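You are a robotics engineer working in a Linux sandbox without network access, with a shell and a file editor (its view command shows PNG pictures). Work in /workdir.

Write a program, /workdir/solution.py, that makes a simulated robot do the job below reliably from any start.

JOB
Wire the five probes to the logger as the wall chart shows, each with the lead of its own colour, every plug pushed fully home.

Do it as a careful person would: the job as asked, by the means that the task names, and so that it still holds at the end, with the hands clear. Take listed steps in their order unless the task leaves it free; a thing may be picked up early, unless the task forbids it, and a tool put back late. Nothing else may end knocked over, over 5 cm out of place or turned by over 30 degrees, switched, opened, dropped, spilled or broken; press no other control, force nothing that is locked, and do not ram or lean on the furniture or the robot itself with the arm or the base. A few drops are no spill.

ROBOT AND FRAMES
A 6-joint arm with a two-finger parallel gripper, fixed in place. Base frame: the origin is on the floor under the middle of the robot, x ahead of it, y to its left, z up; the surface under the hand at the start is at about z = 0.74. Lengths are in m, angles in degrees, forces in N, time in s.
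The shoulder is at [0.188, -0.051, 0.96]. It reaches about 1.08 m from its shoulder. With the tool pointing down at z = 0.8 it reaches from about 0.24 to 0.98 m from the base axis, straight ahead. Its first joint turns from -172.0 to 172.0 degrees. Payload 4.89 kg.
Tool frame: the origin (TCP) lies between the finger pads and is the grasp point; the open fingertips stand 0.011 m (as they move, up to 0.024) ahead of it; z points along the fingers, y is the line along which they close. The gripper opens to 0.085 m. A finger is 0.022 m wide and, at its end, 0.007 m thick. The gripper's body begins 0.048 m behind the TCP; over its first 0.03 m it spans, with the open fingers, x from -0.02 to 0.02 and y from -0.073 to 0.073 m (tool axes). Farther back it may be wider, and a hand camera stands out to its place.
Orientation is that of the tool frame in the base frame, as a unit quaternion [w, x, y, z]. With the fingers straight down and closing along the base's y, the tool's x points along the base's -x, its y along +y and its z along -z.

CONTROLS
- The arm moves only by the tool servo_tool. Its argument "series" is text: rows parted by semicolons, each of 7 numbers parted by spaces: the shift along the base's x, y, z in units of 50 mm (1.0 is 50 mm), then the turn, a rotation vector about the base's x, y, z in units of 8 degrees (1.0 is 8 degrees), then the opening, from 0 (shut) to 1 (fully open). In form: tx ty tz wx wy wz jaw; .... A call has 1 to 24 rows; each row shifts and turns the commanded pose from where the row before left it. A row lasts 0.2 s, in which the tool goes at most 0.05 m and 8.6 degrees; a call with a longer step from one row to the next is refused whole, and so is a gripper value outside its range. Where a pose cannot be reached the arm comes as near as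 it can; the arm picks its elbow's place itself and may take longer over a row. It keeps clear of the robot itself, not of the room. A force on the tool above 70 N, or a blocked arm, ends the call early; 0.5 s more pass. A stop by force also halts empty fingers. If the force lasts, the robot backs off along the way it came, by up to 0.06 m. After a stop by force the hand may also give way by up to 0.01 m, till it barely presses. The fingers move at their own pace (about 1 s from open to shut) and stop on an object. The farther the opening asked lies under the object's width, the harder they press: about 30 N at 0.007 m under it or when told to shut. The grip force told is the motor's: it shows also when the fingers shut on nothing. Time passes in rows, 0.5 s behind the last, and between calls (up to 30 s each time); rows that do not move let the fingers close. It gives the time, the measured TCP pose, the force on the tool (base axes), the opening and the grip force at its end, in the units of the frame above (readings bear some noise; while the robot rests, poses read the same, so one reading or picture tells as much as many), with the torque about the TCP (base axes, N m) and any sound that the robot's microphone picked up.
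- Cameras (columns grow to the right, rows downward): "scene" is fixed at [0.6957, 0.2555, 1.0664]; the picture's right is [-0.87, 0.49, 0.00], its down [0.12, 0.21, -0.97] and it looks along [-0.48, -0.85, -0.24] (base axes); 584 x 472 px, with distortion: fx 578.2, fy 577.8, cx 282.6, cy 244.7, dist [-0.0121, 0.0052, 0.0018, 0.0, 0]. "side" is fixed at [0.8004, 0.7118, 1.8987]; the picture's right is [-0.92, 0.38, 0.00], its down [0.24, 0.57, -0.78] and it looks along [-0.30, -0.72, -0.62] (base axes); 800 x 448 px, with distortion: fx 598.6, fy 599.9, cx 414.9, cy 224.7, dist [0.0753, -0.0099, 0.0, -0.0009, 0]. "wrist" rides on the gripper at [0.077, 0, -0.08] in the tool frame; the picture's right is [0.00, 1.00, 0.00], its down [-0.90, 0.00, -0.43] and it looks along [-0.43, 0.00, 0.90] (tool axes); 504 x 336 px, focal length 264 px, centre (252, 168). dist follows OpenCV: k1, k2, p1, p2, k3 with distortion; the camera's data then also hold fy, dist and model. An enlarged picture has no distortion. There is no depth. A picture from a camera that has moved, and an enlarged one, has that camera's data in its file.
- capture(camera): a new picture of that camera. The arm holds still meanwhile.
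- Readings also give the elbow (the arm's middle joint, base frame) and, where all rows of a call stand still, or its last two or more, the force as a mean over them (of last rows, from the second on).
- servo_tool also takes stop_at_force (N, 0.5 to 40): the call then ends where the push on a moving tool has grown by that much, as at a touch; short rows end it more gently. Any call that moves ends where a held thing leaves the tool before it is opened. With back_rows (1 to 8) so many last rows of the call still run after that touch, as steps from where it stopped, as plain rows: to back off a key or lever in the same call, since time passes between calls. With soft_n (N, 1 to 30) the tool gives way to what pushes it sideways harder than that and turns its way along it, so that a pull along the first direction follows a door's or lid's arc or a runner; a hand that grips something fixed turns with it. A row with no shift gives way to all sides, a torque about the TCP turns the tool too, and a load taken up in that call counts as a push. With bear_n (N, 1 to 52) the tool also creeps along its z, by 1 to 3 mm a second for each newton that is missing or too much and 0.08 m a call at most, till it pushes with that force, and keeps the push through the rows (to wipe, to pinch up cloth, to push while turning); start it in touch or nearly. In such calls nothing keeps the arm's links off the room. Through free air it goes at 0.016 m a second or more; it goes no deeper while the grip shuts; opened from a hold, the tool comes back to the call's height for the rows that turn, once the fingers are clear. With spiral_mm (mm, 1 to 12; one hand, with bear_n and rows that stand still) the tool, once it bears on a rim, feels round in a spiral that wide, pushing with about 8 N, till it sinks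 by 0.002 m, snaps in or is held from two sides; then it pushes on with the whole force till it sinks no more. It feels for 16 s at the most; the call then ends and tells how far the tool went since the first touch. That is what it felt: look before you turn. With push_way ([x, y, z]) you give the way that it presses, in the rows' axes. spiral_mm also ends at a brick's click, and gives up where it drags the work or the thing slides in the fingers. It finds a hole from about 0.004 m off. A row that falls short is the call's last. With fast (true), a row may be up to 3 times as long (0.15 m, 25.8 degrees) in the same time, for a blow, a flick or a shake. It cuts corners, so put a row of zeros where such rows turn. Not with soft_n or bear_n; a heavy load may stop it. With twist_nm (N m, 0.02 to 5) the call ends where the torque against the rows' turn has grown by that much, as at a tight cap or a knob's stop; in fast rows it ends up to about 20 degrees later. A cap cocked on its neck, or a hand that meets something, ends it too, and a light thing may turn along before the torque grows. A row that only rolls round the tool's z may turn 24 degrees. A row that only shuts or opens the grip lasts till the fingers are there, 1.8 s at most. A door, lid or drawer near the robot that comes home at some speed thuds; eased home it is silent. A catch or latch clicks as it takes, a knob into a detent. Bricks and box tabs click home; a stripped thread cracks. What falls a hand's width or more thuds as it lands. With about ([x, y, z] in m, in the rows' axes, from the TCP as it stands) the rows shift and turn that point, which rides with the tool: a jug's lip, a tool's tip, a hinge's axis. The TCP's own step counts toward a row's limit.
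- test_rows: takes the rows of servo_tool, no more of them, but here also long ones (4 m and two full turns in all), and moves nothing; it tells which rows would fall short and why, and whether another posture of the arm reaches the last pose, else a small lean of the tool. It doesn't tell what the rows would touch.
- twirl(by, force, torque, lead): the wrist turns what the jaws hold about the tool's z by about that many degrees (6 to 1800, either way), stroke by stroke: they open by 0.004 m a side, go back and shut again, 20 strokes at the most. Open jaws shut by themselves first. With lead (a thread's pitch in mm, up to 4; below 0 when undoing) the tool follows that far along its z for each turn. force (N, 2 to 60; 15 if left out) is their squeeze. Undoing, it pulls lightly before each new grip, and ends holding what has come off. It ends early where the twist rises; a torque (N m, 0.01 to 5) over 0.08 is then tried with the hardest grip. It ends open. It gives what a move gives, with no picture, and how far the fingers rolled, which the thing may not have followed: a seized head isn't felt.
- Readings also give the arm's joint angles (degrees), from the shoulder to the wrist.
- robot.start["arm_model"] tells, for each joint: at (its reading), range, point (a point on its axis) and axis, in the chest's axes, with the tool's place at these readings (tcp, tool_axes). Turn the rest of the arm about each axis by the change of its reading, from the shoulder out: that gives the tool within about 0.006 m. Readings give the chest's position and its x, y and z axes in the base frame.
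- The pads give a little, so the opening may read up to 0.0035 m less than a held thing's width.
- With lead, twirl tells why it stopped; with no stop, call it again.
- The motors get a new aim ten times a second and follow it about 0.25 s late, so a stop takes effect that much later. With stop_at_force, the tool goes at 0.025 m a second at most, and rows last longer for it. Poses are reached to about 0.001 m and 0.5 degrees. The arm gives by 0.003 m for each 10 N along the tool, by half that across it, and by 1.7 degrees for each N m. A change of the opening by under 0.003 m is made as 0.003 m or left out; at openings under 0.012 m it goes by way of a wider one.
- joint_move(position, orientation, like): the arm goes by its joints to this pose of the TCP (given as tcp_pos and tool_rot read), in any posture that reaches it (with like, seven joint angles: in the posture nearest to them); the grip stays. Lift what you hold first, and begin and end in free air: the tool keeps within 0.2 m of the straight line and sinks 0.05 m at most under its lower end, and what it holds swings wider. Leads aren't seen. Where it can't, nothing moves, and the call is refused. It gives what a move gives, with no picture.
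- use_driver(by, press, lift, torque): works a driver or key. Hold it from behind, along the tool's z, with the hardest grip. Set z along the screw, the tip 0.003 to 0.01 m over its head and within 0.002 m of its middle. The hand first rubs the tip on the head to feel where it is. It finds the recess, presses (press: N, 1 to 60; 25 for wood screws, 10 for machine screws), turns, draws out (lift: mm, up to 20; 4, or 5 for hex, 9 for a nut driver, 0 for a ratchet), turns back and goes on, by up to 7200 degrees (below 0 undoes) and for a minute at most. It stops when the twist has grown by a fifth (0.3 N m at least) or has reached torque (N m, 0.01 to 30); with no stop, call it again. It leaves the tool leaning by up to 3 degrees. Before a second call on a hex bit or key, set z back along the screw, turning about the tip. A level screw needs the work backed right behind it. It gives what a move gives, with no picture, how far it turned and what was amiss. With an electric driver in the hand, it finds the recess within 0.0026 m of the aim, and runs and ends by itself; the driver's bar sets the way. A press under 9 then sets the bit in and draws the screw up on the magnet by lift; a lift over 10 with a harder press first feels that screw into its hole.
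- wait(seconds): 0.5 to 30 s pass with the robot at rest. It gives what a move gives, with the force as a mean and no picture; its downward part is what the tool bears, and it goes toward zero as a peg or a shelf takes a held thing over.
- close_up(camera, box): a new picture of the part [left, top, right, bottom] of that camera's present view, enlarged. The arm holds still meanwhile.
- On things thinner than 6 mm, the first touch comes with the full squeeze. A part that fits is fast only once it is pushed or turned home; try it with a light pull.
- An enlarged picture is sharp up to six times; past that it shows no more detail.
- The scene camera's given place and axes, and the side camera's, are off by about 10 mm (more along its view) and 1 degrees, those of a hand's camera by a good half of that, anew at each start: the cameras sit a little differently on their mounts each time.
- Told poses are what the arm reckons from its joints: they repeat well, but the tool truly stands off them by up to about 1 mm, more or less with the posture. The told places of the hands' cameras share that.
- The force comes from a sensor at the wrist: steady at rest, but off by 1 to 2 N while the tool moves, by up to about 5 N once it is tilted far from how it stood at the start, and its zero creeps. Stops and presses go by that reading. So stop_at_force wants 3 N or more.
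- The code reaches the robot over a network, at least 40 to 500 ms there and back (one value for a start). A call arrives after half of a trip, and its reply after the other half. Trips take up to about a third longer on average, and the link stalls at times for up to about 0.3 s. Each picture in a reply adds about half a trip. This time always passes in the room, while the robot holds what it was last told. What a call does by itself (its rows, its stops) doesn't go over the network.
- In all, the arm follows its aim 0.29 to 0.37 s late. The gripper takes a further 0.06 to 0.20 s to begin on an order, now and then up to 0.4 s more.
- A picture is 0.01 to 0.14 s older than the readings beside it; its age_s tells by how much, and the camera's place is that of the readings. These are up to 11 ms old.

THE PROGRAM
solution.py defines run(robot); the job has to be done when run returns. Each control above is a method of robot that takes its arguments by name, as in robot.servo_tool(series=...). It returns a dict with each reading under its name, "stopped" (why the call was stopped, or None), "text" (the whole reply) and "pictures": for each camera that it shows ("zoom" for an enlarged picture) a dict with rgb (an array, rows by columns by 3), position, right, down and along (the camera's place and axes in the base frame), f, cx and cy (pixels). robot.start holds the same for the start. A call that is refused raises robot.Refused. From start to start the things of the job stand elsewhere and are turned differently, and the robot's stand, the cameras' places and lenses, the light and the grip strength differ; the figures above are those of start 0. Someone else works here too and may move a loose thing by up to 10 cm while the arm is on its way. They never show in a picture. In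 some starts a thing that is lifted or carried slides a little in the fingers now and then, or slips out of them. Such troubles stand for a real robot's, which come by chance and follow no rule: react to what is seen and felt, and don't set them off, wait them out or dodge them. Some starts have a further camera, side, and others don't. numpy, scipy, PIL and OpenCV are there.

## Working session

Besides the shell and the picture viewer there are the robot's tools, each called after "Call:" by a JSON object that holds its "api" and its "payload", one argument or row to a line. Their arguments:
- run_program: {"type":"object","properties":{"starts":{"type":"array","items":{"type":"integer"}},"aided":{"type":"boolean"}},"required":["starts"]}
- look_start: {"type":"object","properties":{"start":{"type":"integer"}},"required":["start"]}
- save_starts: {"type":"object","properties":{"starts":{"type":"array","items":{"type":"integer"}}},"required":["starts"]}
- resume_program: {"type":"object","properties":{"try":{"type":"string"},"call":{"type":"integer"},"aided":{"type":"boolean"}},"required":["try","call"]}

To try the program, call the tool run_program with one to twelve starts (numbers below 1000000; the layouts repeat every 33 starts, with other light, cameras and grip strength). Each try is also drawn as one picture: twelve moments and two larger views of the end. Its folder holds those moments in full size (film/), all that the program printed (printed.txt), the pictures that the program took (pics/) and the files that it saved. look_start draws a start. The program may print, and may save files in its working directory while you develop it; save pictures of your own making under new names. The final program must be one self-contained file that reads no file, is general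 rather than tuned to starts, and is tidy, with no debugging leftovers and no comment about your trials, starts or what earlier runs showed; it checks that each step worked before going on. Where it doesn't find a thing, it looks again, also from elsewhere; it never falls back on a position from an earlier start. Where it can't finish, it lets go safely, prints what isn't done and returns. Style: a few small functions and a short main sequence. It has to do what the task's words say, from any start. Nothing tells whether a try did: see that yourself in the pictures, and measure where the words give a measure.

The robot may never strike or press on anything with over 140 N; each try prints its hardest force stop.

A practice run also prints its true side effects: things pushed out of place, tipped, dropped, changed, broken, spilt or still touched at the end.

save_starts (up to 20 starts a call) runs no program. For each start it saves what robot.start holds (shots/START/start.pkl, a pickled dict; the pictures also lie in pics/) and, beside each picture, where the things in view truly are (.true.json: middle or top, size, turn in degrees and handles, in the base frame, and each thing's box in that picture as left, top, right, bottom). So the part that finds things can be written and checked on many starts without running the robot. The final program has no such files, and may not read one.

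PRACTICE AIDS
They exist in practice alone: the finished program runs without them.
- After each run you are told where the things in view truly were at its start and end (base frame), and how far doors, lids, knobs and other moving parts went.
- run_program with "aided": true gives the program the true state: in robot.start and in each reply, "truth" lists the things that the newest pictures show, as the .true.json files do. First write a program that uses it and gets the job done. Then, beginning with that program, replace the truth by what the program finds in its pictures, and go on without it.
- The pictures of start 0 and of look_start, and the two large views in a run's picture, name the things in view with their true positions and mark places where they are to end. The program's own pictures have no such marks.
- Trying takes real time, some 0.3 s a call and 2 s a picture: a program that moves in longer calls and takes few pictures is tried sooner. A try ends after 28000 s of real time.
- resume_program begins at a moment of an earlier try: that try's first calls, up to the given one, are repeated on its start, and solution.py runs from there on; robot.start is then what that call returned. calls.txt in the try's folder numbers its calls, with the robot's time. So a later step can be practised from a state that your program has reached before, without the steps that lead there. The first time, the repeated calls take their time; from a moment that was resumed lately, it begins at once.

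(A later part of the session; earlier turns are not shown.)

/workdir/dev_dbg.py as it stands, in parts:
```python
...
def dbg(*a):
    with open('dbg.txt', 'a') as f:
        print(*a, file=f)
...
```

View /workdir/tmp/a.png

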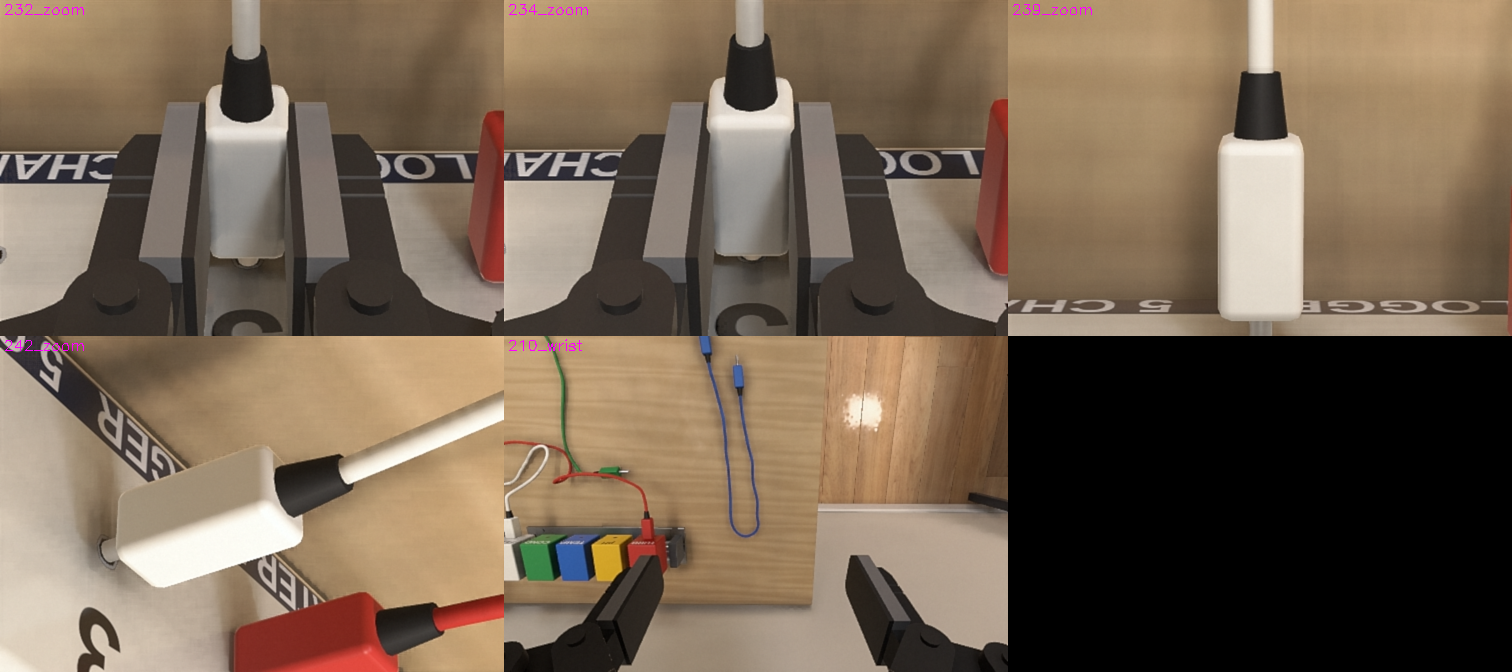

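```bash
cd /workdir; cat > tmp/stats.py <<'E'
import re,glob,sys,numpy as np
rows=[]
for f in sorted(glob.glob('/workdir/runs/0*/dbg.txt')):
    run=f.split('/')[3]
    if int(run[:3])<int(sys.argv[1]): continue
    cyc=re.split(r'\nSCAN',open(f).read())
    for i,c in enumerate(cyc):
        ls=c.split('\n')
        k=[j for j,l in enumerate(ls) if 'closer' in l]
        if not k: continue
        m=re.search(r"\['(\w)(~?)\((\S+) (\S+) (\S+) s([\d.]+)(?: c([\d.]+))?",ls[k[-1]])
        if not m: continue
        rest=ls[k[-1]+1:]
        if any('unplug' in l for l in rest): continue
        g=[l for l in rest if l.startswith('  grip')]
        sp=[l for l in rest if 'spiral' in l]
        ok=any('push True' in l for l in rest)
        gg=re.match(r'  grip \S+ (\S+) \[\s*(\S+)\s+(\S+)\s+(\S+)\s*\] (\S+)',g[0]).groups() if g else None
        rows.append((m[2],float(m[7] or 0),float(m[6]),run,i,m[1],'hoist' if any('hoist' in l for l in rest) else '',gg,len(sp),ok))
B=[r for r in rows if not r[0]]
print(len(B),'body grasps; clear:',sum(r[1]<0.05 for r in B),'ok',sum(r[9] for r in B if r[1]<0.05))
for r in sorted(B):
    if r[1]>=0.05 or not r[9] or r[2]<0.8 or abs(float(r[7][3]))>2: print(*r[1:])
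print('cables')
for r in sorted(rows):
    if r[0]: print(*r[1:8])
E
python3 tmp/stats.py 27
```

```text
360 body grasps; clear: 307 ok 298
0.0 0.55 027_start21 4 w  ('0.0176', '0.1', '0.2', '0.6', '0.8') 0 False
0.0 0.56 027_start0 6 r  ('0.0133', '0.1', '0.4', '0.4', '-0.5') 1 True
0.0 0.7 027_start0 5 r hoist ('0.0139', '5.3', '-5.3', '5.2', '0.3') 1 True
0.0 0.73 027_start0 7 b hoist ('0.0129', '0.1', '0.2', '0.2', '0.2') 1 True
0.0 0.91 034_start37 7 r  ('0.0132', '-0.1', '0.4', '-0.4', '0.6') 1 False
0.0 0.92 034_start37 4 r hoist ('0.0132', '-0.6', '0.3', '0.8', '0.2') 1 False
0.0 0.92 042_start42 6 y  None 0 False
0.0 0.95 037_start44 11 g hoist ('0.0133', '0.3', '0.8', '3.', '0.2') 1 True
0.0 0.96 043_start57 2 g hoist ('0.0132', '-0.1', '0.3', '0.9', '0.3') 2 False
0.0 0.97 043_start57 4 w  ('0.0127', '-0.8', '0.4', '1.', '-0.2') 1 False
0.02 0.61 034_start37 10 r  None 0 False
0.03 0.76 037_start44 3 y hoist ('0.0183', '-0.2', '0.4', '0.3', '0.1') 1 True
0.03 0.83 028_start40 2 w  ('0.0177', '0.1', '0.', '-0.2', '-0.5') 0 False
0.04 0.78 041_start1007 10 r hoist ('0.0128', '-0.1', '0.4', '-1.', '-0.6') 1 False
0.05 0.93 042_start42 9 b  ('0.0132', '0.6', '-0.2', '0.5', '0.1') 1 True
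0.05 0.94 043_start49 0 r hoist ('0.0127', '-0.3', '-0.1', '0.1', '-0.5') 1 True
0.06 0.86 028_start46 21 g  ('0.0131', '-0.7', '-1.4', '0.8', '-0.1') 1 True
0.06 0.95 037_start44 5 r hoist ('0.0127', '-0.4', '0.5', '0.2', '-0.6') 1 True
0.07 0.67 034_start37 12 r  None 0 False
0.07 0.88 043_start52 4 y hoist ('0.0132', '0.6', '0.1', '1.2', '0.2') 1 True
0.07 0.89 043_start49 5 y  ('0.0132', '-0.2', '0.7', '0.7', '0.0') 1 True
0.07 0.94 042_start41 5 y hoist ('0.0128', '-0.3', '0.3', '-0.1', '0.8') 1 True
0.08 0.86 043_start79 13 g  ('0.0131', '0.2', '0.2', '0.', '-0.3') 1 True
0.08 0.93 034_start66 3 y hoist ('0.0132', '-0.6', '-0.5', '0.', '0.8') 1 True
0.08 0.94 043_start52 5 y  ('0.0132', '0.3', '-0.1', '1.2', '0.6') 1 True
0.08 0.94 043_start79 5 g  None 0 False
0.1 0.91 041_start1007 13 r hoist ('0.0128', '1.1', '-0.3', '-0.3', '-0.6') 1 True
0.11 0.84 043_start79 11 y  ('0.0127', '-0.8', '0.2', '0.3', '0.3') 1 True
0.12 0.95 034_start37 6 r hoist ('0.0132', '-0.1', '0.3', '-0.9', '-0.1') 1 True
0.12 0.96 028_start46 18 r hoist ('0.0127', '-0.8', '-1.1', '0.1', '-0.1') 1 True
0.13 0.86 028_start40 8 y  ('0.0128', '1.6', '-0.4', '3.', '0.2') 1 True
0.13 0.93 028_start40 12 r  ('0.0133', '-0.2', '-0.9', '1.1', '0.4') 1 True
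0.14 0.65 041_start1007 9 r hoist ('0.0168', '0.', '-0.2', '-0.4', '0.1') 1 False
0.15 0.68 043_start70 4 y  ('0.0184', '0.2', '-0.9', '1.', '0.6') 3 False
0.15 0.92 034_start37 1 y  ('0.0132', '-0.1', '0.4', '-0.5', '0.3') 1 True
0.17 0.84 042_start43 5 y hoist ('0.0133', '0.1', '0.4', '0.5', '-0.1') 1 True
0.17 0.91 042_start34 3 w hoist ('0.014', '-1.1', '1.4', '5.2', '0.6') 1 True
0.18 0.63 041_start1007 14 r  ('0.018', '0.5', '-0.3', '-0.3', '0.1') 1 False
0.2 0.94 043_start57 21 w  ('0.0132', '-1.', '-0.5', '-0.1', '0.2') 1 False
0.21 0.9 042_start47 3 y  ('0.0133', '2.4', '-0.4', '2.5', '0.2') 1 True
0.22 0.92 028_start46 14 w  None 0 False
0.23 0.97 028_start40 3 w  ('0.0128', '-0.7', '0.', '1.', '0.1') 1 True
0.24 0.92 028_start46 13 w  None 0 False
0.27 0.9 043_start55 5 y hoist ('0.0131', '-0.1', '0.', '1.5', '0.4') 1 True
0.27 0.95 041_start1007 15 r  ('0.0133', '-0.2', '-0.3', '0.9', '-0.3') 1 True
0.31 0.95 028_start46 19 r  ('0.0127', '-0.8', '-0.6', '-0.3', '0.1') 1 True
0.32 0.73 028_start40 5 y  ('0.0184', '5.3', '6.', '13.5', '1.2') 0 False
0.35 0.55 043_start70 6 y  ('0.0128', '-0.8', '-0.4', '0.3', '0.0') 0 False
0.35 0.84 034_start37 18 r  ('0.0132', '-0.1', '0.4', '0.5', '0.2') 1 False
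0.37 0.92 043_start70 3 y  ('0.0132', '-1.', '-0.1', '0.8', '-0.1') 2 False
0.38 0.48 043_start57 33 w  ('0.0', '-1.6', '1.8', '0.9', '6.4') 0 False
0.4 0.69 043_start70 7 y  ('0.0128', '7.3', '-0.5', '11.9', '1.0') 1 False
0.4 0.92 041_start39 7 r hoist ('0.0129', '-0.5', '-0.8', '0.2', '0.2') 1 True
0.41 0.7 028_start40 6 y  ('0.0177', '7.5', '5.', '13.2', '1.2') 0 False
0.42 0.88 028_start46 10 w  None 0 False
0.43 0.89 028_start46 11 w  None 0 False
0.44 0.87 037_start63 4 y  ('0.0128', '-0.1', '-0.8', '1.5', '0.2') 1 True
0.48 0.87 041_start39 6 r hoist ('0.0133', '5.2', '-8.6', '8.7', '1.4') 0 False
0.58 0.46 043_start79 8 y  None 0 False
0.59 0.73 028_start46 3 y  None 0 False
0.63 0.59 028_start46 7 y  None 0 False
0.69 0.79 043_start51 7 y  None 0 False
0.71 0.69 028_start46 5 y  None 0 False
0.74 0.73 043_start51 11 y  None 0 False
0.75 0.89 033_start46 1 y  ('0.0131', '-0.8', '-1.', '0.7', '0.3') 1 True
0.76 0.66 043_start79 9 y  ('0.0137', '0.2', '2.1', '6.2', '6.6') 0 False
0.79 0.81 043_start51 8 y  None 0 False
cables
0.0 0.68 027_start0 15 w  ('0.002', '-0.4', '0.2', '3.2', '4.3')
0.0 0.79 028_start40 0 w  ('0.0036', '0.6', '2.3', '10.4', '0.9')
0.0 0.82 041_start1007 3 w  ('0.0032', '-1.5', '1.', '11.5', '1.3')
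0.0 0.82 041_start38 7 r  ('0.0081', '-2.4', '1.7', '5.3', '1.4')
0.0 0.83 042_start41 2 w  ('0.0027', '-0.6', '2.4', '6.1', '0.7')
0.0 0.84 041_start38 2 w  ('0.0027', '-0.6', '0.', '-0.4', '1.9')
0.0 0.88 042_start34 2 w  ('0.0028', '-1.3', '2.7', '7.', '1.0')
0.0 0.91 027_start0 18 w  ('0.0007', '1.3', '2.9', '6.1', '0.2')
0.0 0.91 041_start39 0 w  ('0.0037', '-2.', '-0.5', '13.9', '1.8')
0.0 0.91 043_start48 3 w  ('0.0028', '0.2', '-0.7', '7.', '0.9')
0.0 0.93 027_start21 6 w  ('0.0032', '-0.2', '-0.6', '0.5', '1.3')
0.0 0.94 034_start66 0 w  ('0.0032', '0.', '-1.6', '1.', '1.1')
0.0 0.98 027_start0 16 w  ('0.0024', '-0.1', '0.6', '5.6', '0.6')
0.0 0.99 027_start0 0 w  ('0.0031', '0.', '0.4', '8.1', '0.9')
0.0 1.0 028_start46 4 y  ('0.0025', '-1.9', '-1.3', '5.', '0.4')
0.0 1.0 028_start46 8 y  ('0.0025', '-1.1', '-1.', '0.3', '0.7')
0.0 1.0 043_start58 3 r  ('0.0035', '-0.3', '-0.2', '-0.1', '1.2')
0.01 1.0 043_start51 4 y  ('0.0027', '0.5', '1.3', '0.5', '0.7')
0.02 1.0 037_start44 2 y  ('0.0025', '0.1', '-0.7', '0.', '1.6')
0.03 0.81 037_start35 2 y  ('0.0077', '-1.2', '1.3', '7.8', '1.0')
0.06 0.56 027_start21 0 y  ('0.0028', '1.4', '-2.1', '3.', '5.5')
0.06 0.9 043_start58 0 y  ('0.0032', '0.', '-0.1', '0.3', '1.7')
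0.07 0.78 037_start35 0 y  ('0.0077', '-0.5', '1.3', '8.1', '0.8')
0.08 0.99 042_start43 4 y  ('0.003', '0.1', '-0.1', '0.5', '0.8')
0.12 0.99 041_start1007 8 r  ('0.0036', '-2.', '3.', '9.3', '0.9')
0.14 0.99 043_start51 12 y  ('0.0032', '0.1', '3.2', '6.', '0.7')
0.15 0.61 028_start46 15 w  ('0.0032', '-1.7', '-0.8', '2.5', '4.3')
0.16 0.69 034_start61 0 y  ('0.0036', '1.5', '-0.5', '3.2', '3.7')
0.17 0.9 043_start57 32 w  ('0.0027', '0.2', '0.4', '0.8', '1.1')
0.18 0.82 037_start35 1 y  ('0.0', '-0.2', '0.6', '1.2', '4.1')
0.18 1.0 034_start37 5 r  ('0.0024', '-1.7', '2.', '6.9', '0.5')
0.2 0.5 037_start63 2 y  ('0.0035', '-0.4', '-0.1', '0.2', '4.8')
0.2 0.74 043_start57 20 w  ('0.002', '-0.4', '0.4', '9.7', '0.8')
0.2 1.0 042_start34 5 y  ('0.0028', '-0.2', '-0.3', '0.2', '0.3')
0.21 0.77 034_start66 5 r  ('0.0032', '-0.3', '0.3', '5.2', '0.7')
0.24 0.91 043_start79 2 r  ('0.0032', '-0.7', '1.4', '7.5', '0.6')
0.28 0.46 043_start79 6 g  ('0.0032', '-1.', '-0.9', '2.5', '4.1')
0.29 0.61 043_start55 4 y  ('0.0', '0.3', '0.1', '0.5', '4.8')
0.33 0.95 034_start37 17 r  ('0.0032', '5.5', '4.8', '15.9', '0.7')
0.34 0.53 028_start46 17 r  None
0.36 0.71 043_start57 26 w  ('0.0025', '-0.2', '-1.3', '2.1', '4.3')
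0.43 0.68 041_start39 5 r  ('0.0', '-1.9', '0.3', '1.8', '3.9')
0.56 0.57 037_start44 1 y  None
```

```bash
cd /workdir && sh build.sh; wc -l src/*.py solution.py; cat src/a_base.py src/c_arm.py
```

```text
  112 src/a_base.py
   30 src/b_rough.py
  133 src/c_arm.py
  134 src/d_survey.py
   47 src/e_chart.py
   96 src/f_plugs.py
  221 src/g_handle.py
  153 src/h_work.py
  956 solution.py
 1882 total
"""Wire the five probes to the logger as the wall chart shows."""
import itertools
from collections import namedtuple

import cv2
import numpy as np
from scipy import ndimage
from scipy.optimize import least_squares
from scipy.spatial.transform import Rotation

UP = np.array([0.0, 0.0, 1.0])
TABLE = 0.74
PITCH = 0.046
PROBE_HOLE, PORT_HOLE = 0.061, 0.034
WALL, FRONT, LEFT, RIGHT = 0.14, -0.31, -0.33, 0.6
BODY, LENGTH, PIN, BOOT, CABLE = 0.013, 0.028, 0.014, 0.007, 0.004
GRIPS = {BODY: (0.012, 0.0192), BOOT: (0.004, 0.01), CABLE: (0.001, 0.0192)}
TRAVEL, HOIST, HOME = 0.13, 0.58, 0.0015
CYCLES = 50
FINGERTIP, OPENING, WIDE = 0.0235, 0.024, 0.085
HAND = [(0, 0.011, 0.007), (0.018, 0.011, 0.01), (0.035, 0.011, 0.014), (0.043, 0.02, 0.028), (0.055, 0.02, 0.036),
        (0.07, 0.02, 0.043), (0.08, 0.02, 0.049), (0.09, 0.02, 0.054)]
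STILL = (np.zeros(3), np.zeros(3))
WRIST_OFFSET = 0.127
CAMERA, CAMERA_TILT = np.array([0.077, 0, -0.08]), 25.5
COLOURS = ("red", "yellow", "blue", "green", "white")
CHROMA = {"red": (1.25, -0.2), "yellow": (0.3, -1.45), "blue": (-0.6, 0.55), "green": (-0.7, -0.6)}
ON_WOOD = {"red": (0.45, 0.15), "yellow": (0.03, -0.43), "blue": (-0.45, 0.68), "green": (-0.55, -0.12), "white": (-0.14, 0.2)}
DIGITS = {1: (0, 2, 5, 0, 5, 10, 0, 10, 10, 10),
          2: (0, 2, 3, 0, 7, 0, 10, 2, 9, 4, 2, 7, 0, 10, 10, 10),
          3: (0, 2, 3, 0, 7, 0, 9, 2, 8, 4, 4, 5, 8, 5, 10, 8, 7, 10, 3, 10, 0, 8),
          4: (7, 10, 7, 0, 6, 0, 0, 7, 0, 8, 10, 8),
          5: (9, 0, 1, 0, 1, 5, 6, 4, 10, 6, 9, 9, 5, 10, 0, 8)}


class Failure(Exception):
    """A step could not be done."""


def unit(v):
    return np.asarray(v, float) / np.linalg.norm(v)


def way(heading):
    return np.array([np.cos(np.radians(heading)), np.sin(np.radians(heading)), 0.0])


def heading_of(v):
    return np.degrees(np.arctan2(v[1], v[0]))


def level(point, height):
    return np.append(point[:2], TABLE + height)


def wrap(angle):
    return (angle + 180) % 360 - 180


class View:
    """A picture with its camera; mount corrects the camera's told place and axes."""

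    def __init__(self, picture, mount=np.zeros(6)):
        self.picture, self.rgb, self.f = picture, picture["rgb"], picture["f"]
        self.focal = np.array([self.f, picture.get("fy", self.f)])
        self.centre = np.array([picture["cx"], picture["cy"]])
        told = np.column_stack([picture[k] for k in ("right", "down", "along")])
        self.eye = np.asarray(picture["position"]) + told @ mount[:3]
        self.axes = told @ Rotation.from_rotvec(mount[3:]).as_matrix()

    def project(self, points):
        q = (points - self.eye) @ self.axes
        xy = q[..., :2] / np.maximum(q[..., 2:], 1e-4)
        k1, k2 = self.picture.get("dist", (0, 0))[:2]
        if k1 or k2:
            r2 = np.minimum((xy ** 2).sum(-1, keepdims=True), 1.5)
            xy = xy * (1 + k1 * r2 + k2 * r2 ** 2)
        return xy * self.focal + self.centre

    def meet(self, pixels, point, normal):
        """Where the rays through these pixels meet a plane."""
        xy = (pixels - self.centre) / self.focal
        rays = np.concatenate([xy, np.ones_like(xy[..., :1])], -1) @ self.axes.T
        return self.eye + rays * ((point - self.eye) @ normal / (rays @ normal))[..., None]

    def sample(self, points, image=None, border=0):
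        uv = np.clip(self.project(points) - 0.5, -9, 9999).astype(np.float32)
        image = self.rgb if image is None else image
        return cv2.remap(image, uv[..., 0], uv[..., 1], cv2.INTER_LINEAR, borderValue=border)


def grid(origin, across, down, us, vs):
    return origin + np.asarray(us)[None, :, None] * across + np.asarray(vs)[:, None, None] * down


def chroma(rgb, blur=0.7):
    logs = np.log(cv2.GaussianBlur(rgb.astype(np.float32), (0, 0), blur) + 8)
    return np.dstack([logs[..., 0] - logs[..., 1], logs[..., 2] - logs[..., 1]])


def ramp(values, zero, one):
    return np.clip((values - zero) / (one - zero), 0, 1).astype(np.float32)


def toward(ab, tint):
    """How far each chroma lies along tint, less a charge for lying beside it."""
    along, off = np.moveaxis(ab @ np.array([[tint[0], -tint[1]], [tint[1], tint[0]]]), -1, 0) / np.dot(tint, tint)
    return along - 1.2 * np.abs(off)


def colour_share(ab, colour, ground=(0.22, -0.3)):
    return ramp(toward(ab - ground, np.subtract(CHROMA[colour], ground)), 0.2, 0.5)


def attitude(heading, tilt=0.0, lean=0.0):
    """Tool axes with the camera looking along heading; tilt swings the fingers forward from straight down, lean sideways."""
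    return Rotation.from_euler("ZXY", [heading, lean, 180 - tilt], degrees=True).as_matrix()


class Arm:
    """Straight moves of a tool that is described by its place, heading, tilt and lean."""

    def __init__(self, robot):
        self.robot, self.opening, self.mount = robot, WIDE, np.zeros(6)
        self.model, self.chest = robot.start["arm_model"], np.array(robot.start["chest position"])
        self.hub = self.chest + self.model["point"][0]
        self.note(robot.start)

    def note(self, reply):
        turn = Rotation.from_quat(np.roll(reply["tool_rot"], -1))
        self.reply, self.at, self.axes = reply, np.array(reply["tcp_pos"]), turn.as_matrix()
        self.force, self.width, self.joints = np.array(reply["wrist_force"]), reply["grip_width"], reply["joint angles"]
        self.heading, self.lean, pitch = turn.as_euler("ZXY", degrees=True)
        self.tilt = wrap(180 - pitch)
        return reply

    def series(self, steps):
        return "; ".join(" ".join(f"{v:.4f}" for v in (*np.divide(shift, 0.05), *np.degrees(turn) / 8, self.opening / WIDE))
                         for shift, turn in steps)

    def rows(self, steps, **options):
        """Runs (shift, turn) steps; returns why they were stopped, if they were."""
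        for i in range(0, len(steps), 24):
            if self.note(self.robot.servo_tool(series=self.series(steps[i:i + 24]), **options))["stopped"]:
                break
        return self.reply["stopped"]

    def base_angle(self, at):
        """The first joint's angle with the tool pointing down at that place."""
        v = at - self.hub
        return heading_of(v) - np.degrees(np.arcsin(min(1, WRIST_OFFSET / np.hypot(*v[:2]))))

    def unwound(self, at, heading, limit=180):
        """A heading as the last joint counts it at that place, kept within the joint's limit."""
        return self.base_angle(at) - np.clip(wrap(self.base_angle(at) - heading), -limit, limit)

    def steps(self, to, heading, tilt, lean, step, spin):
        """The steps to a pose, turning the way round that the last joint allows; angles left open are kept."""
        turn = 0 if heading is None else wrap(heading - self.heading)
        roll = self.joints[-1] + wrap(self.base_angle(to) - self.base_angle(self.at)) - turn
        turn += roll - np.clip(roll, -174, 174) if heading is None else 360 * round(roll / 360)
        swing = np.array([turn, 0, 0] if tilt is None else [turn, tilt - self.tilt, lean - self.lean])
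        count = int(np.ceil(max(np.linalg.norm(to - self.at) / step, np.linalg.norm(swing) / spin, 1)))
        poses = [attitude(*(self.heading, self.tilt, self.lean) + swing * part) for part in np.linspace(0, 1, count + 1)]
        return [((to - self.at) / count, Rotation.from_matrix(b @ a.T).as_rotvec()) for a, b in zip(poses, poses[1:])]

    def move(self, to, heading=None, tilt=None, lean=0, step=0.04, **options):
        """Moves to a pose and tells whether it got there."""
        stopped = self.rows(self.steps(to, heading, tilt, lean, step, 7.5), **options)
        if stopped or np.linalg.norm(to - self.at) > 0.005:
            dbg('   !move', round(self.reply['time_s']), stopped and stopped[:70], self.at - to, self.force)
        return not stopped and np.linalg.norm(to - self.at) < 0.005

    def creep(self, *pose, step=0.02, force=8):
        """A slow move that ends at a touch."""
        return self.move(*pose, step=step, stop_at_force=force)

    def follow(self, route, force):
        """Creeps from pose to pose with a held thing; False once that snags or slips out."""
        for pose in route:
            self.creep(*pose, force=force)
            if self.at[2] > TABLE + 0.4: dev_twin(self, DEV['bench'], DEV['colour'])
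            if self.reply["stopped"] or not self.holds():
                return False
        return True

    def rise(self):
        if self.at[2] < TABLE + TRAVEL - 0.005:
            self.move(level(self.at, TRAVEL))

    def reaches(self, *pose):
        return "would fall short" not in self.robot.test_rows(series=self.series(self.steps(*pose, 0.15, 25)))["text"]

    def settle(self, to, *angles):
        """Moves to a pose and takes out what the move leaves over."""
        for _ in range(3):
            if not self.creep(to, *angles, step=0.005) or np.linalg.norm(to - self.at) < 0.0004:
                break
        return np.linalg.norm(to - self.at) < 0.003

    def grip(self, opening):
        self.opening = opening
        self.rows([STILL])

    def holds(self):
        return self.opening == 0 and self.width > BODY - 0.002

    def look(self, box=None):
        if box is None:
            return View(self.robot.capture(camera="wrist")["pictures"]["wrist"], self.mount)
        return View(self.robot.close_up(camera="wrist", box=box)["pictures"]["zoom"], self.mount)

    def aim(self, target, heading, tilt, distance, below=0.0):
        """Puts the camera so that it sees target from that distance, `below` degrees under its picture's middle."""
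        sight = np.radians(tilt + CAMERA_TILT + below)
        eye = target - distance * (np.sin(sight) * way(heading) - np.cos(sight) * UP)
        return self.move(eye - attitude(heading, tilt) @ CAMERA, heading, tilt)

    def pose_of(self, joints):
        at, axes = np.array(self.model["tcp"]), Rotation.from_matrix(np.transpose(self.model["tool_axes"]))
        for angle, zero, point, axis in reversed(list(zip(joints, *(self.model[k] for k in ("at", "point", "axis"))))):
            turn = Rotation.from_rotvec(np.radians(angle - zero) * np.array(axis))
            at, axes = point + turn.apply(at - point), turn * axes
        return self.chest + at, axes

    def folded(self, joints):
        return (self.pose_of(joints)[0] - self.hub) @ way(joints[0]) < 0

    def unfold(self):
        """Brings an arm that reaches backward to the front, round the mast; only a joint move takes it over its shoulder."""
        if not self.folded(self.joints):
            return
        self.opening = 0.0
        route = [(self.joints[0], -90, 75, -15), (-5, -90, 75, -15), (-5, -55, 60, 5), (-5, -30, 65, 35), (-5, -15, 90, 75), (-60, -15, 105, 90)]
        for base, lift, elbow, pitch in route:
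            start, goal = np.array(self.joints), np.array([base, lift, 0, elbow, pitch, 90, 0])
            poses = [self.pose_of(joints) for joints in np.linspace(start, goal, int(np.abs(goal - start).max() / 2.5) + 2)]
            if self.folded(start) and not self.folded(goal):
                at, axes = poses[-1]
                self.note(self.robot.joint_move(position=at.tolist(), orientation=np.roll(axes.as_quat(), 1).tolist(), like=goal.tolist()))
            else:
                self.rows([(b - a, (turn_b * turn_a.inv()).as_rotvec()) for (a, turn_a), (b, turn_b) in zip(poses, poses[1:])], stop_at_force=20)
            if self.reply["stopped"] or np.abs(goal - self.joints).max() > 15:
                raise Failure("the arm could not be unfolded")
        self.opening = WIDE
```

```bash
cd /workdir && cat src/g_handle.py
```

```text
class Grasp(namedtuple("Grasp", "piece at heading tilt lean opening")):
    @property
    def angles(self):
        return self.heading, self.tilt, self.lean


def grasp_of(arm, piece, tilt=0, lean=0):
    """A grasp of a plug's body, or of a cable, by its sides."""
    heading = arm.unwound(piece.at, piece.heading, 172)
    raised = 0.008 * np.sin(np.radians([tilt, abs(lean)])).sum() - 0.002
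    tips = piece.at + (tilt / 7000 - 0.004) * way(heading) + raised * UP
    return Grasp(piece, tips - FINGERTIP * attitude(heading, tilt, lean)[:, 2], heading, tilt, lean, piece.width + 0.011)


def has_room(bench, grasp, least):
    """Whether the hand and its camera can come down to a grasp."""
    hand = [(x * wide, y * (span + grasp.opening / 2), FINGERTIP - up)
            for up, wide, span in HAND for x in (-1, 0, 1) for y in np.linspace(-1, 1, 9)]
    hand += list(CAMERA + list(itertools.product((-0.018, 0.018), repeat=3)))
    hand = grasp.at + hand @ attitude(*grasp.angles).T
    return all(bench.gap(hand + up * UP) > least for up in (0, 0.02, 0.04, 0.06))


def reachable(arm, grasp):
    return all(arm.reaches(at, *grasp.angles) for at in (grasp.at, level(grasp.at, TRAVEL)))


def first_grasp(arm, bench, pieces, least):
    """The most upright grasp that has room, of the first piece that has one."""
    grasps = (grasp_of(arm, piece, tilt, lean) for piece in pieces
              for lean in ((0, 13, -13) if piece.width == BODY else (0,)) for tilt in (0, 10, 20, 30))
    return next((grasp for grasp in grasps if has_room(bench, grasp, least) and reachable(arm, grasp)), None)


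def nearest(pieces, point):
    return sorted(pieces, key=lambda piece: np.linalg.norm((piece.at - point)[:2]))


def look_closer(arm, bench, pieces):
    """Goes above the first piece that can be grasped and gives the grasp as it is seen from there, or None."""
    grasp = first_grasp(arm, bench, pieces, 0.007)
    dbg('PICK', grasp and show(bench, grasp.piece), grasp and grasp.tilt, grasp and grasp.lean or '')
    if not grasp:
        return None
    arm.opening, piece = OPENING, grasp.piece
    arm.move(level(grasp.at, TRAVEL), *grasp.angles)
    right, ahead, _ = bench.local(piece.at)
    plan = Plan(arm.look(), bench, (right - 0.09, right + 0.09), (ahead - 0.09, ahead + 0.09), 0.0005)
    seen, within = (plan.plugs(piece.colour), 0.025) if piece.width == BODY else (plan.stretches(piece.colour), 0.05)
    same = [p for p in nearest(seen, piece.at) if np.linalg.norm(p.at - piece.at) < within and abs(wrap(p.heading - piece.heading)) < 40]
    dbg('  closer', [show(bench, p) for p in same[:1]])
    return first_grasp(arm, bench, same, 0.003)


def take(arm, grasp):
    """Comes down, grips and tells whether the fingers hold something of the right width."""
    arm.opening = grasp.opening
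    arm.move(level(grasp.at, max(arm.at[2] - TABLE, TRAVEL)), *grasp.angles)
    if arm.creep(grasp.at + 0.012 * UP):
        arm.settle(grasp.at, *grasp.angles)
    if np.linalg.norm(arm.at - grasp.at) < 0.006:
        arm.grip(0)
        dbg('  grip', round(arm.reply['time_s']), arm.width, arm.force, round((arm.at - grasp.at)[2] * 1000, 1))
        least, most = GRIPS[grasp.piece.width]
        if least < arm.width < most:
            return True
    let_go(arm, grasp.opening)
    return False


def let_go(arm, opening=OPENING):
    arm.grip(opening)
    arm.creep(arm.at + 0.02 * UP, force=15)
    arm.rise()


def bare_spots(bench, plans, goal, colour):
    """Places on the table for a plug, those that are bare and near goal first."""
    spots = []
    for plan in plans:
        poses = np.mgrid[plan.corner[0] + 0.07:plan.corner[0] + 0.38:0.02, -0.24:-0.11:0.02, 0:1].reshape(3, -1).T
        others = plan.clutter * (1 - cv2.dilate(plan.cables[colour], np.ones((5, 5))))
        litter = plan.mean(others, poses, (-0.05, 0.05, -0.05, 0.05), (-0.03, 0.03, -0.03, 0.03))
        spots += [(bench.place(*pose), share) for pose, share in zip(poses, litter) if -0.22 < pose[0] < 0.4]
    return [at for at, share in sorted(spots, key=lambda spot: np.linalg.norm((spot[0] - goal)[:2]) + 2.5 * spot[1])]


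def set_down(arm, bench, plans, grasp, tail=np.zeros(3)):
    """Lifts what is held till the plug that lies at tail from it is free, and lays that plug on a bare place."""
    low, high = (grasp.at - grasp.piece.at)[2] + grasp.piece.width / 2 + 0.001, 0.06 + 1.2 * np.linalg.norm(tail)
    ends = [grasp._replace(at=level(spot - tail, low), heading=arm.heading, lean=0) for spot in bare_spots(bench, plans, arm.at + tail, grasp.piece.colour)]
    ends = [end for end in ends if has_room(bench, end, 0.015) and bench.margin(end.at) > 0.04]
    end = next((end.at for end in ends[:30:2] if reachable(arm, end)), level(grasp.at, low))
    dbg('  set down', bench.local(end), bench.axes @ tail)
    for to in (level(0.85 * arm.at + 0.15 * end, max(high, arm.at[2] - TABLE)), level(end + tail / 2, high), end + 0.03 * UP):
        arm.creep(to, None, grasp.tilt, force=5)
    arm.creep(level(arm.at, low), step=0.005, force=5)
    let_go(arm, grasp.opening)


def hoist(arm, bench, plans, socket):
    """Lifts the held plug till its whole lead hangs free of the others, and lays the far plug on a bare place."""
    goal = bench.place(min(bench.local(socket.at)[0] + 0.32, 0.3), -0.2, 0)
    spot = next(spot for spot in bare_spots(bench, plans, goal, socket.colour) if np.linalg.norm(spot - socket.at) < 0.41)
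    top, left = level(spot - 0.05 * bench.right, HOIST), bench.heading + 90
    dbg('  hoist', bench.local(spot))
    right, ahead, _ = bench.local(arm.at)
    route = [(bench.place(right, np.clip(-0.1, ahead - 0.02, ahead + 0.02), 0.15), None, None),
             (bench.place(np.clip(right, -0.12, 0.38), -0.16, 0.33), left, -45),
             (bench.place(np.clip(right, -0.05, 0.28), -0.16, HOIST), left, -45), (top, left, -45), (top - 0.12 * UP, left, -45)]
    if arm.follow(route, force=5):
        right = bench.local(top)[0]
        arm.move(bench.place(right - 0.22, -0.15, 0.36), left, -20, step=0.03)
        dev_twin(arm, bench, socket.colour)
        arm.move(bench.place(max(right - 0.36, -0.2), -0.13, 0.15), left, 0, step=0.03)
        dev_twin(arm, bench, socket.colour)
        arm.move(level(socket.at - 0.08 * bench.ahead, TRAVEL), bench.heading, step=0.03)
        dev_twin(arm, bench, socket.colour)


def carry(arm, bench, grasp, before):
    """Brings the held plug round the devices to a place before its socket; False if it snags or slips out."""
    above = level(before - 0.035 * bench.ahead, 0.11)
    route = [(above, bench.heading, grasp.tilt), (before, bench.heading, grasp.tilt)]
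    if arm.at[2] < TABLE + 0.1:
        right, ahead = bench.local(0.85 * arm.at + 0.15 * above)[0], bench.local(arm.at)[1]
        route = [(arm.at + 0.03 * UP, None, None), (bench.place(right, min(ahead, -0.09), 0.11), None, None)] + route
    return arm.follow(route, force=6) and np.linalg.norm(arm.at - before) < 0.005


def push_home(arm, bench):
    """Pushes the held plug on, lets go and tells whether it snapped in."""
    arm.creep(arm.at + 0.026 * bench.ahead, step=0.0015, force=40)
    snapped = "snap" in arm.reply.get("heard", "")
    dbg('  push', snapped, round(bench.local(arm.at)[1] * 1000, 1), bench.axes @ arm.force, round(arm.tilt, 1))
    for _ in range(6):
        if arm.force @ bench.ahead < -6:
            arm.move(arm.at - 0.003 * bench.ahead)
    let_go(arm)
    return snapped


def reseat(arm, bench, socket, out):
    """Grips a plug in its socket by the boot and pushes on its shoulders; False if there is none."""
    boot = Piece(socket.colour, BOOT, socket.at - (LENGTH + max(out, 0) + 0.009) * bench.ahead, bench.heading)
    if not take(arm, grasp_of(arm, boot)):
        return False
    push_home(arm, bench)
    return True


def unplug(arm, bench, socket, out=0.0):
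    """Draws a plug out of its socket and straight back; gives the grasp, or None."""
    grasp = grasp_of(arm, Piece(socket.colour, BODY, socket.at - (LENGTH / 2 + out) * bench.ahead, bench.heading))
    if not take(arm, grasp):
        return None
    drawn = arm.creep(arm.at - 0.035 * bench.ahead, step=0.003, force=40) and arm.holds()
    dbg('  unplug', drawn, arm.force, arm.reply.get('heard'))
    if not drawn:
        let_go(arm)
        return None
    socket.filled = False
    arm.creep(arm.at - 0.12 * bench.ahead, force=4)
    return grasp


def feel_in(arm, bench, socket, tip, tilt):
    """Feels for the hole with a tip given in the tool's frame, at other slopes if the pin binds; tells whether it sank in."""
    for slope in (2, 9, -4, 15):
        arm.settle(socket.at - 0.004 * bench.ahead - attitude(bench.heading, tilt + slope) @ tip, bench.heading, tilt + slope)
        arm.rows([STILL] * 3, bear_n=12, spiral_mm=6, push_way=bench.ahead.tolist())
        dbg('  spiral', slope, bench.axes @ (arm.at + arm.axes @ tip - socket.at) * 1000, (arm.reply['stopped'] or '')[17:60], arm.reply.get('heard'))
        _, depth, high = bench.axes @ (arm.at + arm.axes @ tip - socket.at)
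        if depth > 0.008 and arm.holds():
            return True
        arm.creep(arm.at - (max(depth, 0) + 0.008) * bench.ahead, step=0.005, force=20)
        if depth < 0.002 or not arm.holds():
            break
        tip = tip - arm.axes.T @ (high * UP)
    arm.creep(arm.at - 0.02 * bench.ahead)
    return False


def insert(arm, bench, grasp, socket):
    """Carries the held plug to its socket and pushes it in; False if it never got into the hole."""
    pin = grasp.piece.at + (LENGTH / 2 + PIN) * way(grasp.heading) + max(arm.width - BODY, 0) / 2 * UP
    tip = attitude(*grasp.angles).T @ (pin - grasp.at)
    before = socket.at - 0.008 * bench.ahead - attitude(bench.heading, grasp.tilt) @ tip
    if not (carry(arm, bench, grasp, before) and feel_in(arm, bench, socket, tip, grasp.tilt)):
        return False
    socket.filled = push_home(arm, bench) or reseat(arm, bench, socket, 0.003)
    return True


def stands_out(view, bench, socket, res=0.0002):
    """How far a socket's plug stands out from home, by where its black boot begins; None if none is seen."""
    outs = np.arange(-0.009, 0.02, res)
    strip = view.sample(grid(socket.at + 0.004 * UP - LENGTH * bench.ahead, bench.right, -bench.ahead, (-0.001, 0, 0.001), outs))
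    light = np.log(strip.max(2).mean(1) + 8)
    drop = np.convolve(light, np.repeat((-0.04, 0.04), 25), "valid")
    dbg('  out', socket.name, round(outs[25 + drop.argmax()] * 1000, 1), round(drop.max(), 2))
    out = outs[25 + drop.argmax()]
    return out if drop.max() > 0.4 and out > -HOME else None


def inspect(arm, bench):
    """The filled sockets whose plugs are not seen fully home, with how far they stand out."""
    doubtful = {}
    for row in (bench.probes, bench.ports):
        arm.rise()
        arm.opening = WIDE
        arm.aim(row[2] - LENGTH * bench.ahead, bench.heading, -15, 0.24)
        view = arm.look([126, 84, 378, 252])
        for socket in bench.sockets:
            if socket.filled and np.linalg.norm(socket.at - row[2]) < 2.5 * PITCH:
                out = stands_out(view, bench, socket)
                if out > HOME if out is not None else not socket.mended:
                    doubtful[socket] = out or 0.0
    return doubtful
```

```bash
cd /workdir && cat src/h_work.py
```

```text
class Socket:
    def __init__(self, colour, name, at):
        self.colour, self.name, self.at, self.filled, self.mended = colour, name, at, False, 0


class Lead:
    """A lead's two sockets, its failed tries in a row and how often it has been laid out anew."""

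    def __init__(self, colour, bench, port):
        self.colour, self.misses, self.freed = colour, 0, 0
        self.sockets = [Socket(colour, f"the {colour} probe", bench.probes[COLOURS.index(colour)]),
                        Socket(colour, f"port {port}", bench.ports[port - 1])]

    def empty(self):
        return [socket for socket in self.sockets if not socket.filled]


def scan(arm, bench, shift):
    """Plans of the whole table; shift picks other viewpoints."""
    arm.rise()
    arm.opening = WIDE
    aside, ahead = ((0, -0.125), (-0.07, -0.07), (0.05, -0.17))[shift % 3]
    stops, plans = [-0.17 + aside, 0.13 + aside, 0.43 + aside], []
    for across in stops if bench.local(arm.at)[0] < stops[1] else stops[::-1]:
        arm.move(bench.place(across, ahead, 0.3), bench.heading, -12)
        plans.append(Plan(arm.look(), bench, (across - 0.22, across + 0.22), (FRONT - 0.03, WALL - 0.02), 0.001))
    return plans


def loose_plugs(bench, plans, lead):
    """A lead's plugs that lie on the table, the one that lies freer first."""
    plugs = distinct([plug for plan in plans for plug in plan.plugs(lead.colour) if lead.colour != "white" or bench.margin(plug.at) > 0.01])
    return sorted(plugs[:len(lead.empty())], key=lambda plug: plug.crossed - plug.score - 2 * min(bench.gap(plug.at), 0.1))


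def haul(arm, bench, plans, lead, plugs):
    """Pinches a lead's cable near a plug that cannot be grasped, or is not seen, and lays that end elsewhere."""
    cable = [piece for plan in plans for piece in plan.stretches(lead.colour) if bench.margin(piece.at) > 0]
    if plugs:
        plug = plugs[lead.freed % len(plugs)]
        cable = nearest(cable, plug.at - 0.055 * way(plug.heading))
    else:
        cable = nearest(cable, next((s for s in lead.sockets if s.filled), lead.sockets[0]).at)[::-1]
    skip = lead.freed // 2 * 6 % max(len(cable), 1)
    grasp = look_closer(arm, bench, cable[skip:] + cable[:skip])
    if grasp and take(arm, grasp):
        tail = plug.at - grasp.piece.at if plugs else 0.1 * unit(grasp.at - bench.origin)
        set_down(arm, bench, plans, grasp, tail * [1, 1, 0])


def plug_in(arm, bench, plans, socket, grasp, first=False):
    """Puts the held plug into a socket, or else lays it down; tells whether it went in."""
    if first:
        hoist(arm, bench, plans, socket)
    if not insert(arm, bench, grasp, socket):
        if arm.width > CABLE / 2:
            set_down(arm, bench, plans, grasp)
        else:
            let_go(arm)
    return socket.filled


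def lay_anew(arm, bench, plans, lead, plugs):
    """Frees a lead's loose end: by hoisting the lead again by the plug that is in, or by its cable."""
    filled = [socket for socket in lead.sockets if socket.filled]
    grasp = unplug(arm, bench, filled[0]) if filled and lead.freed % 2 == 0 else None
    if grasp:
        plug_in(arm, bench, plans, lead.sockets[0], grasp, first=True)
    else:
        haul(arm, bench, plans, lead, plugs)
    lead.misses, lead.freed = 0, lead.freed + 1


def rank(bench, lead, plugs):
    """A half-wired lead comes first, then those that lie before the devices; one that resists waits for the others."""
    waits = lead.freed // 5 + (lead.freed > 0 and lead.misses >= 2)
    middles = [bench.local(plug.at - 0.1 * way(plug.heading)) for plug in plugs]
    remoteness = min((np.hypot(4 * (right - np.clip(right, -0.05, 0.35)), ahead) for right, ahead, _ in middles), default=0)
    return len(lead.empty()) + 2 * waits + min(remoteness, 0.9)


def wire_one(arm, bench, leads, turn):
    """Looks the table over and plugs in, or at least frees, one plug."""
    plans = scan(arm, bench, turn if any(lead.misses for lead in leads) else 0)
    plugs = {lead: loose_plugs(bench, plans, lead) for lead in leads}
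    dbg('SCAN', round(arm.reply['time_s']), [show(bench, p) for c in plugs for p in plugs[c]])
    lead = min(leads, key=lambda lead: rank(bench, lead, plugs[lead]))
    DEV['colour'] = lead.colour
    on_top = lead.freed or len(lead.empty()) == 1
    grasps = (look_closer(arm, bench, [plug]) for plug in plugs[lead][::-1 if lead.misses else 1] if lead.misses < 2)
    grasp = next((grasp for grasp in grasps if grasp and (on_top or grasp.piece.crossed < 0.08)), None)
    if grasp and take(arm, grasp) and plug_in(arm, bench, plans, lead.empty()[0], grasp, first=len(lead.empty()) == 2):
        lead.misses = lead.freed = 0
        for other in leads:
            other.misses = min(other.misses, 1)
    elif grasp or not (lead.misses or len(plugs[lead]) == 2) or lead.freed and lead.misses == 1:
        lead.misses += 1
    else:
        lay_anew(arm, bench, plans, lead, plugs[lead])


def mend(arm, bench, socket, out):
    """Pushes a plug that is not home; the next time it is drawn and put in anew, which drops a cable caught on its pin."""
    socket.mended += 1
    if socket.mended % 2:
        socket.filled = reseat(arm, bench, socket, out)
    else:
        plans = scan(arm, bench, 0)
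        grasp = unplug(arm, bench, socket, out)
        if grasp:
            plug_in(arm, bench, plans, socket, grasp)


def wire_all(arm, bench, leads):
    """Fills the sockets and checks them; gives those that are not right."""
    for turn in range(CYCLES):
        if any(lead.empty() for lead in leads):
            wire_one(arm, bench, [lead for lead in leads if lead.empty()], turn)
            continue
        doubtful = inspect(arm, bench)
        worst = min(doubtful, key=lambda socket: socket.mended, default=None)
        if not worst or worst.mended == 5:
            return list(doubtful)
        mend(arm, bench, worst, doubtful[worst])
    return [socket for lead in leads for socket in lead.empty()] + list(inspect(arm, bench))


def give_up(arm):
    """Lowers what the hand holds till it touches, lets go and takes the hand up."""
    if arm.opening == 0 and arm.width > CABLE / 4:
        arm.creep(level(arm.at, 0.03), None, 0, force=5)
        let_go(arm)
    arm.rise()


def run(robot):
    arm, leads = Arm(robot), []
    try:
        arm.unfold()
        bench = survey(arm)
        dev_bench(arm, bench)
        leads = [Lead(colour, bench, port) for colour, port in read_chart(arm, bench).items()]
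        bench.sockets = [socket for lead in leads for socket in lead.sockets]
        undone = wire_all(arm, bench, leads)
    except (Failure, robot.Refused) as trouble:
        print(f"Stopped: {trouble}")
        give_up(arm)
        undone = [socket for lead in leads for socket in lead.empty()]
        print("Not done: " + (", ".join(socket.name for socket in undone) or "the wiring and its check"))
        return
    print("Not done: " + ", ".join(socket.name for socket in undone) if undone else "All ten plugs are home.")
```

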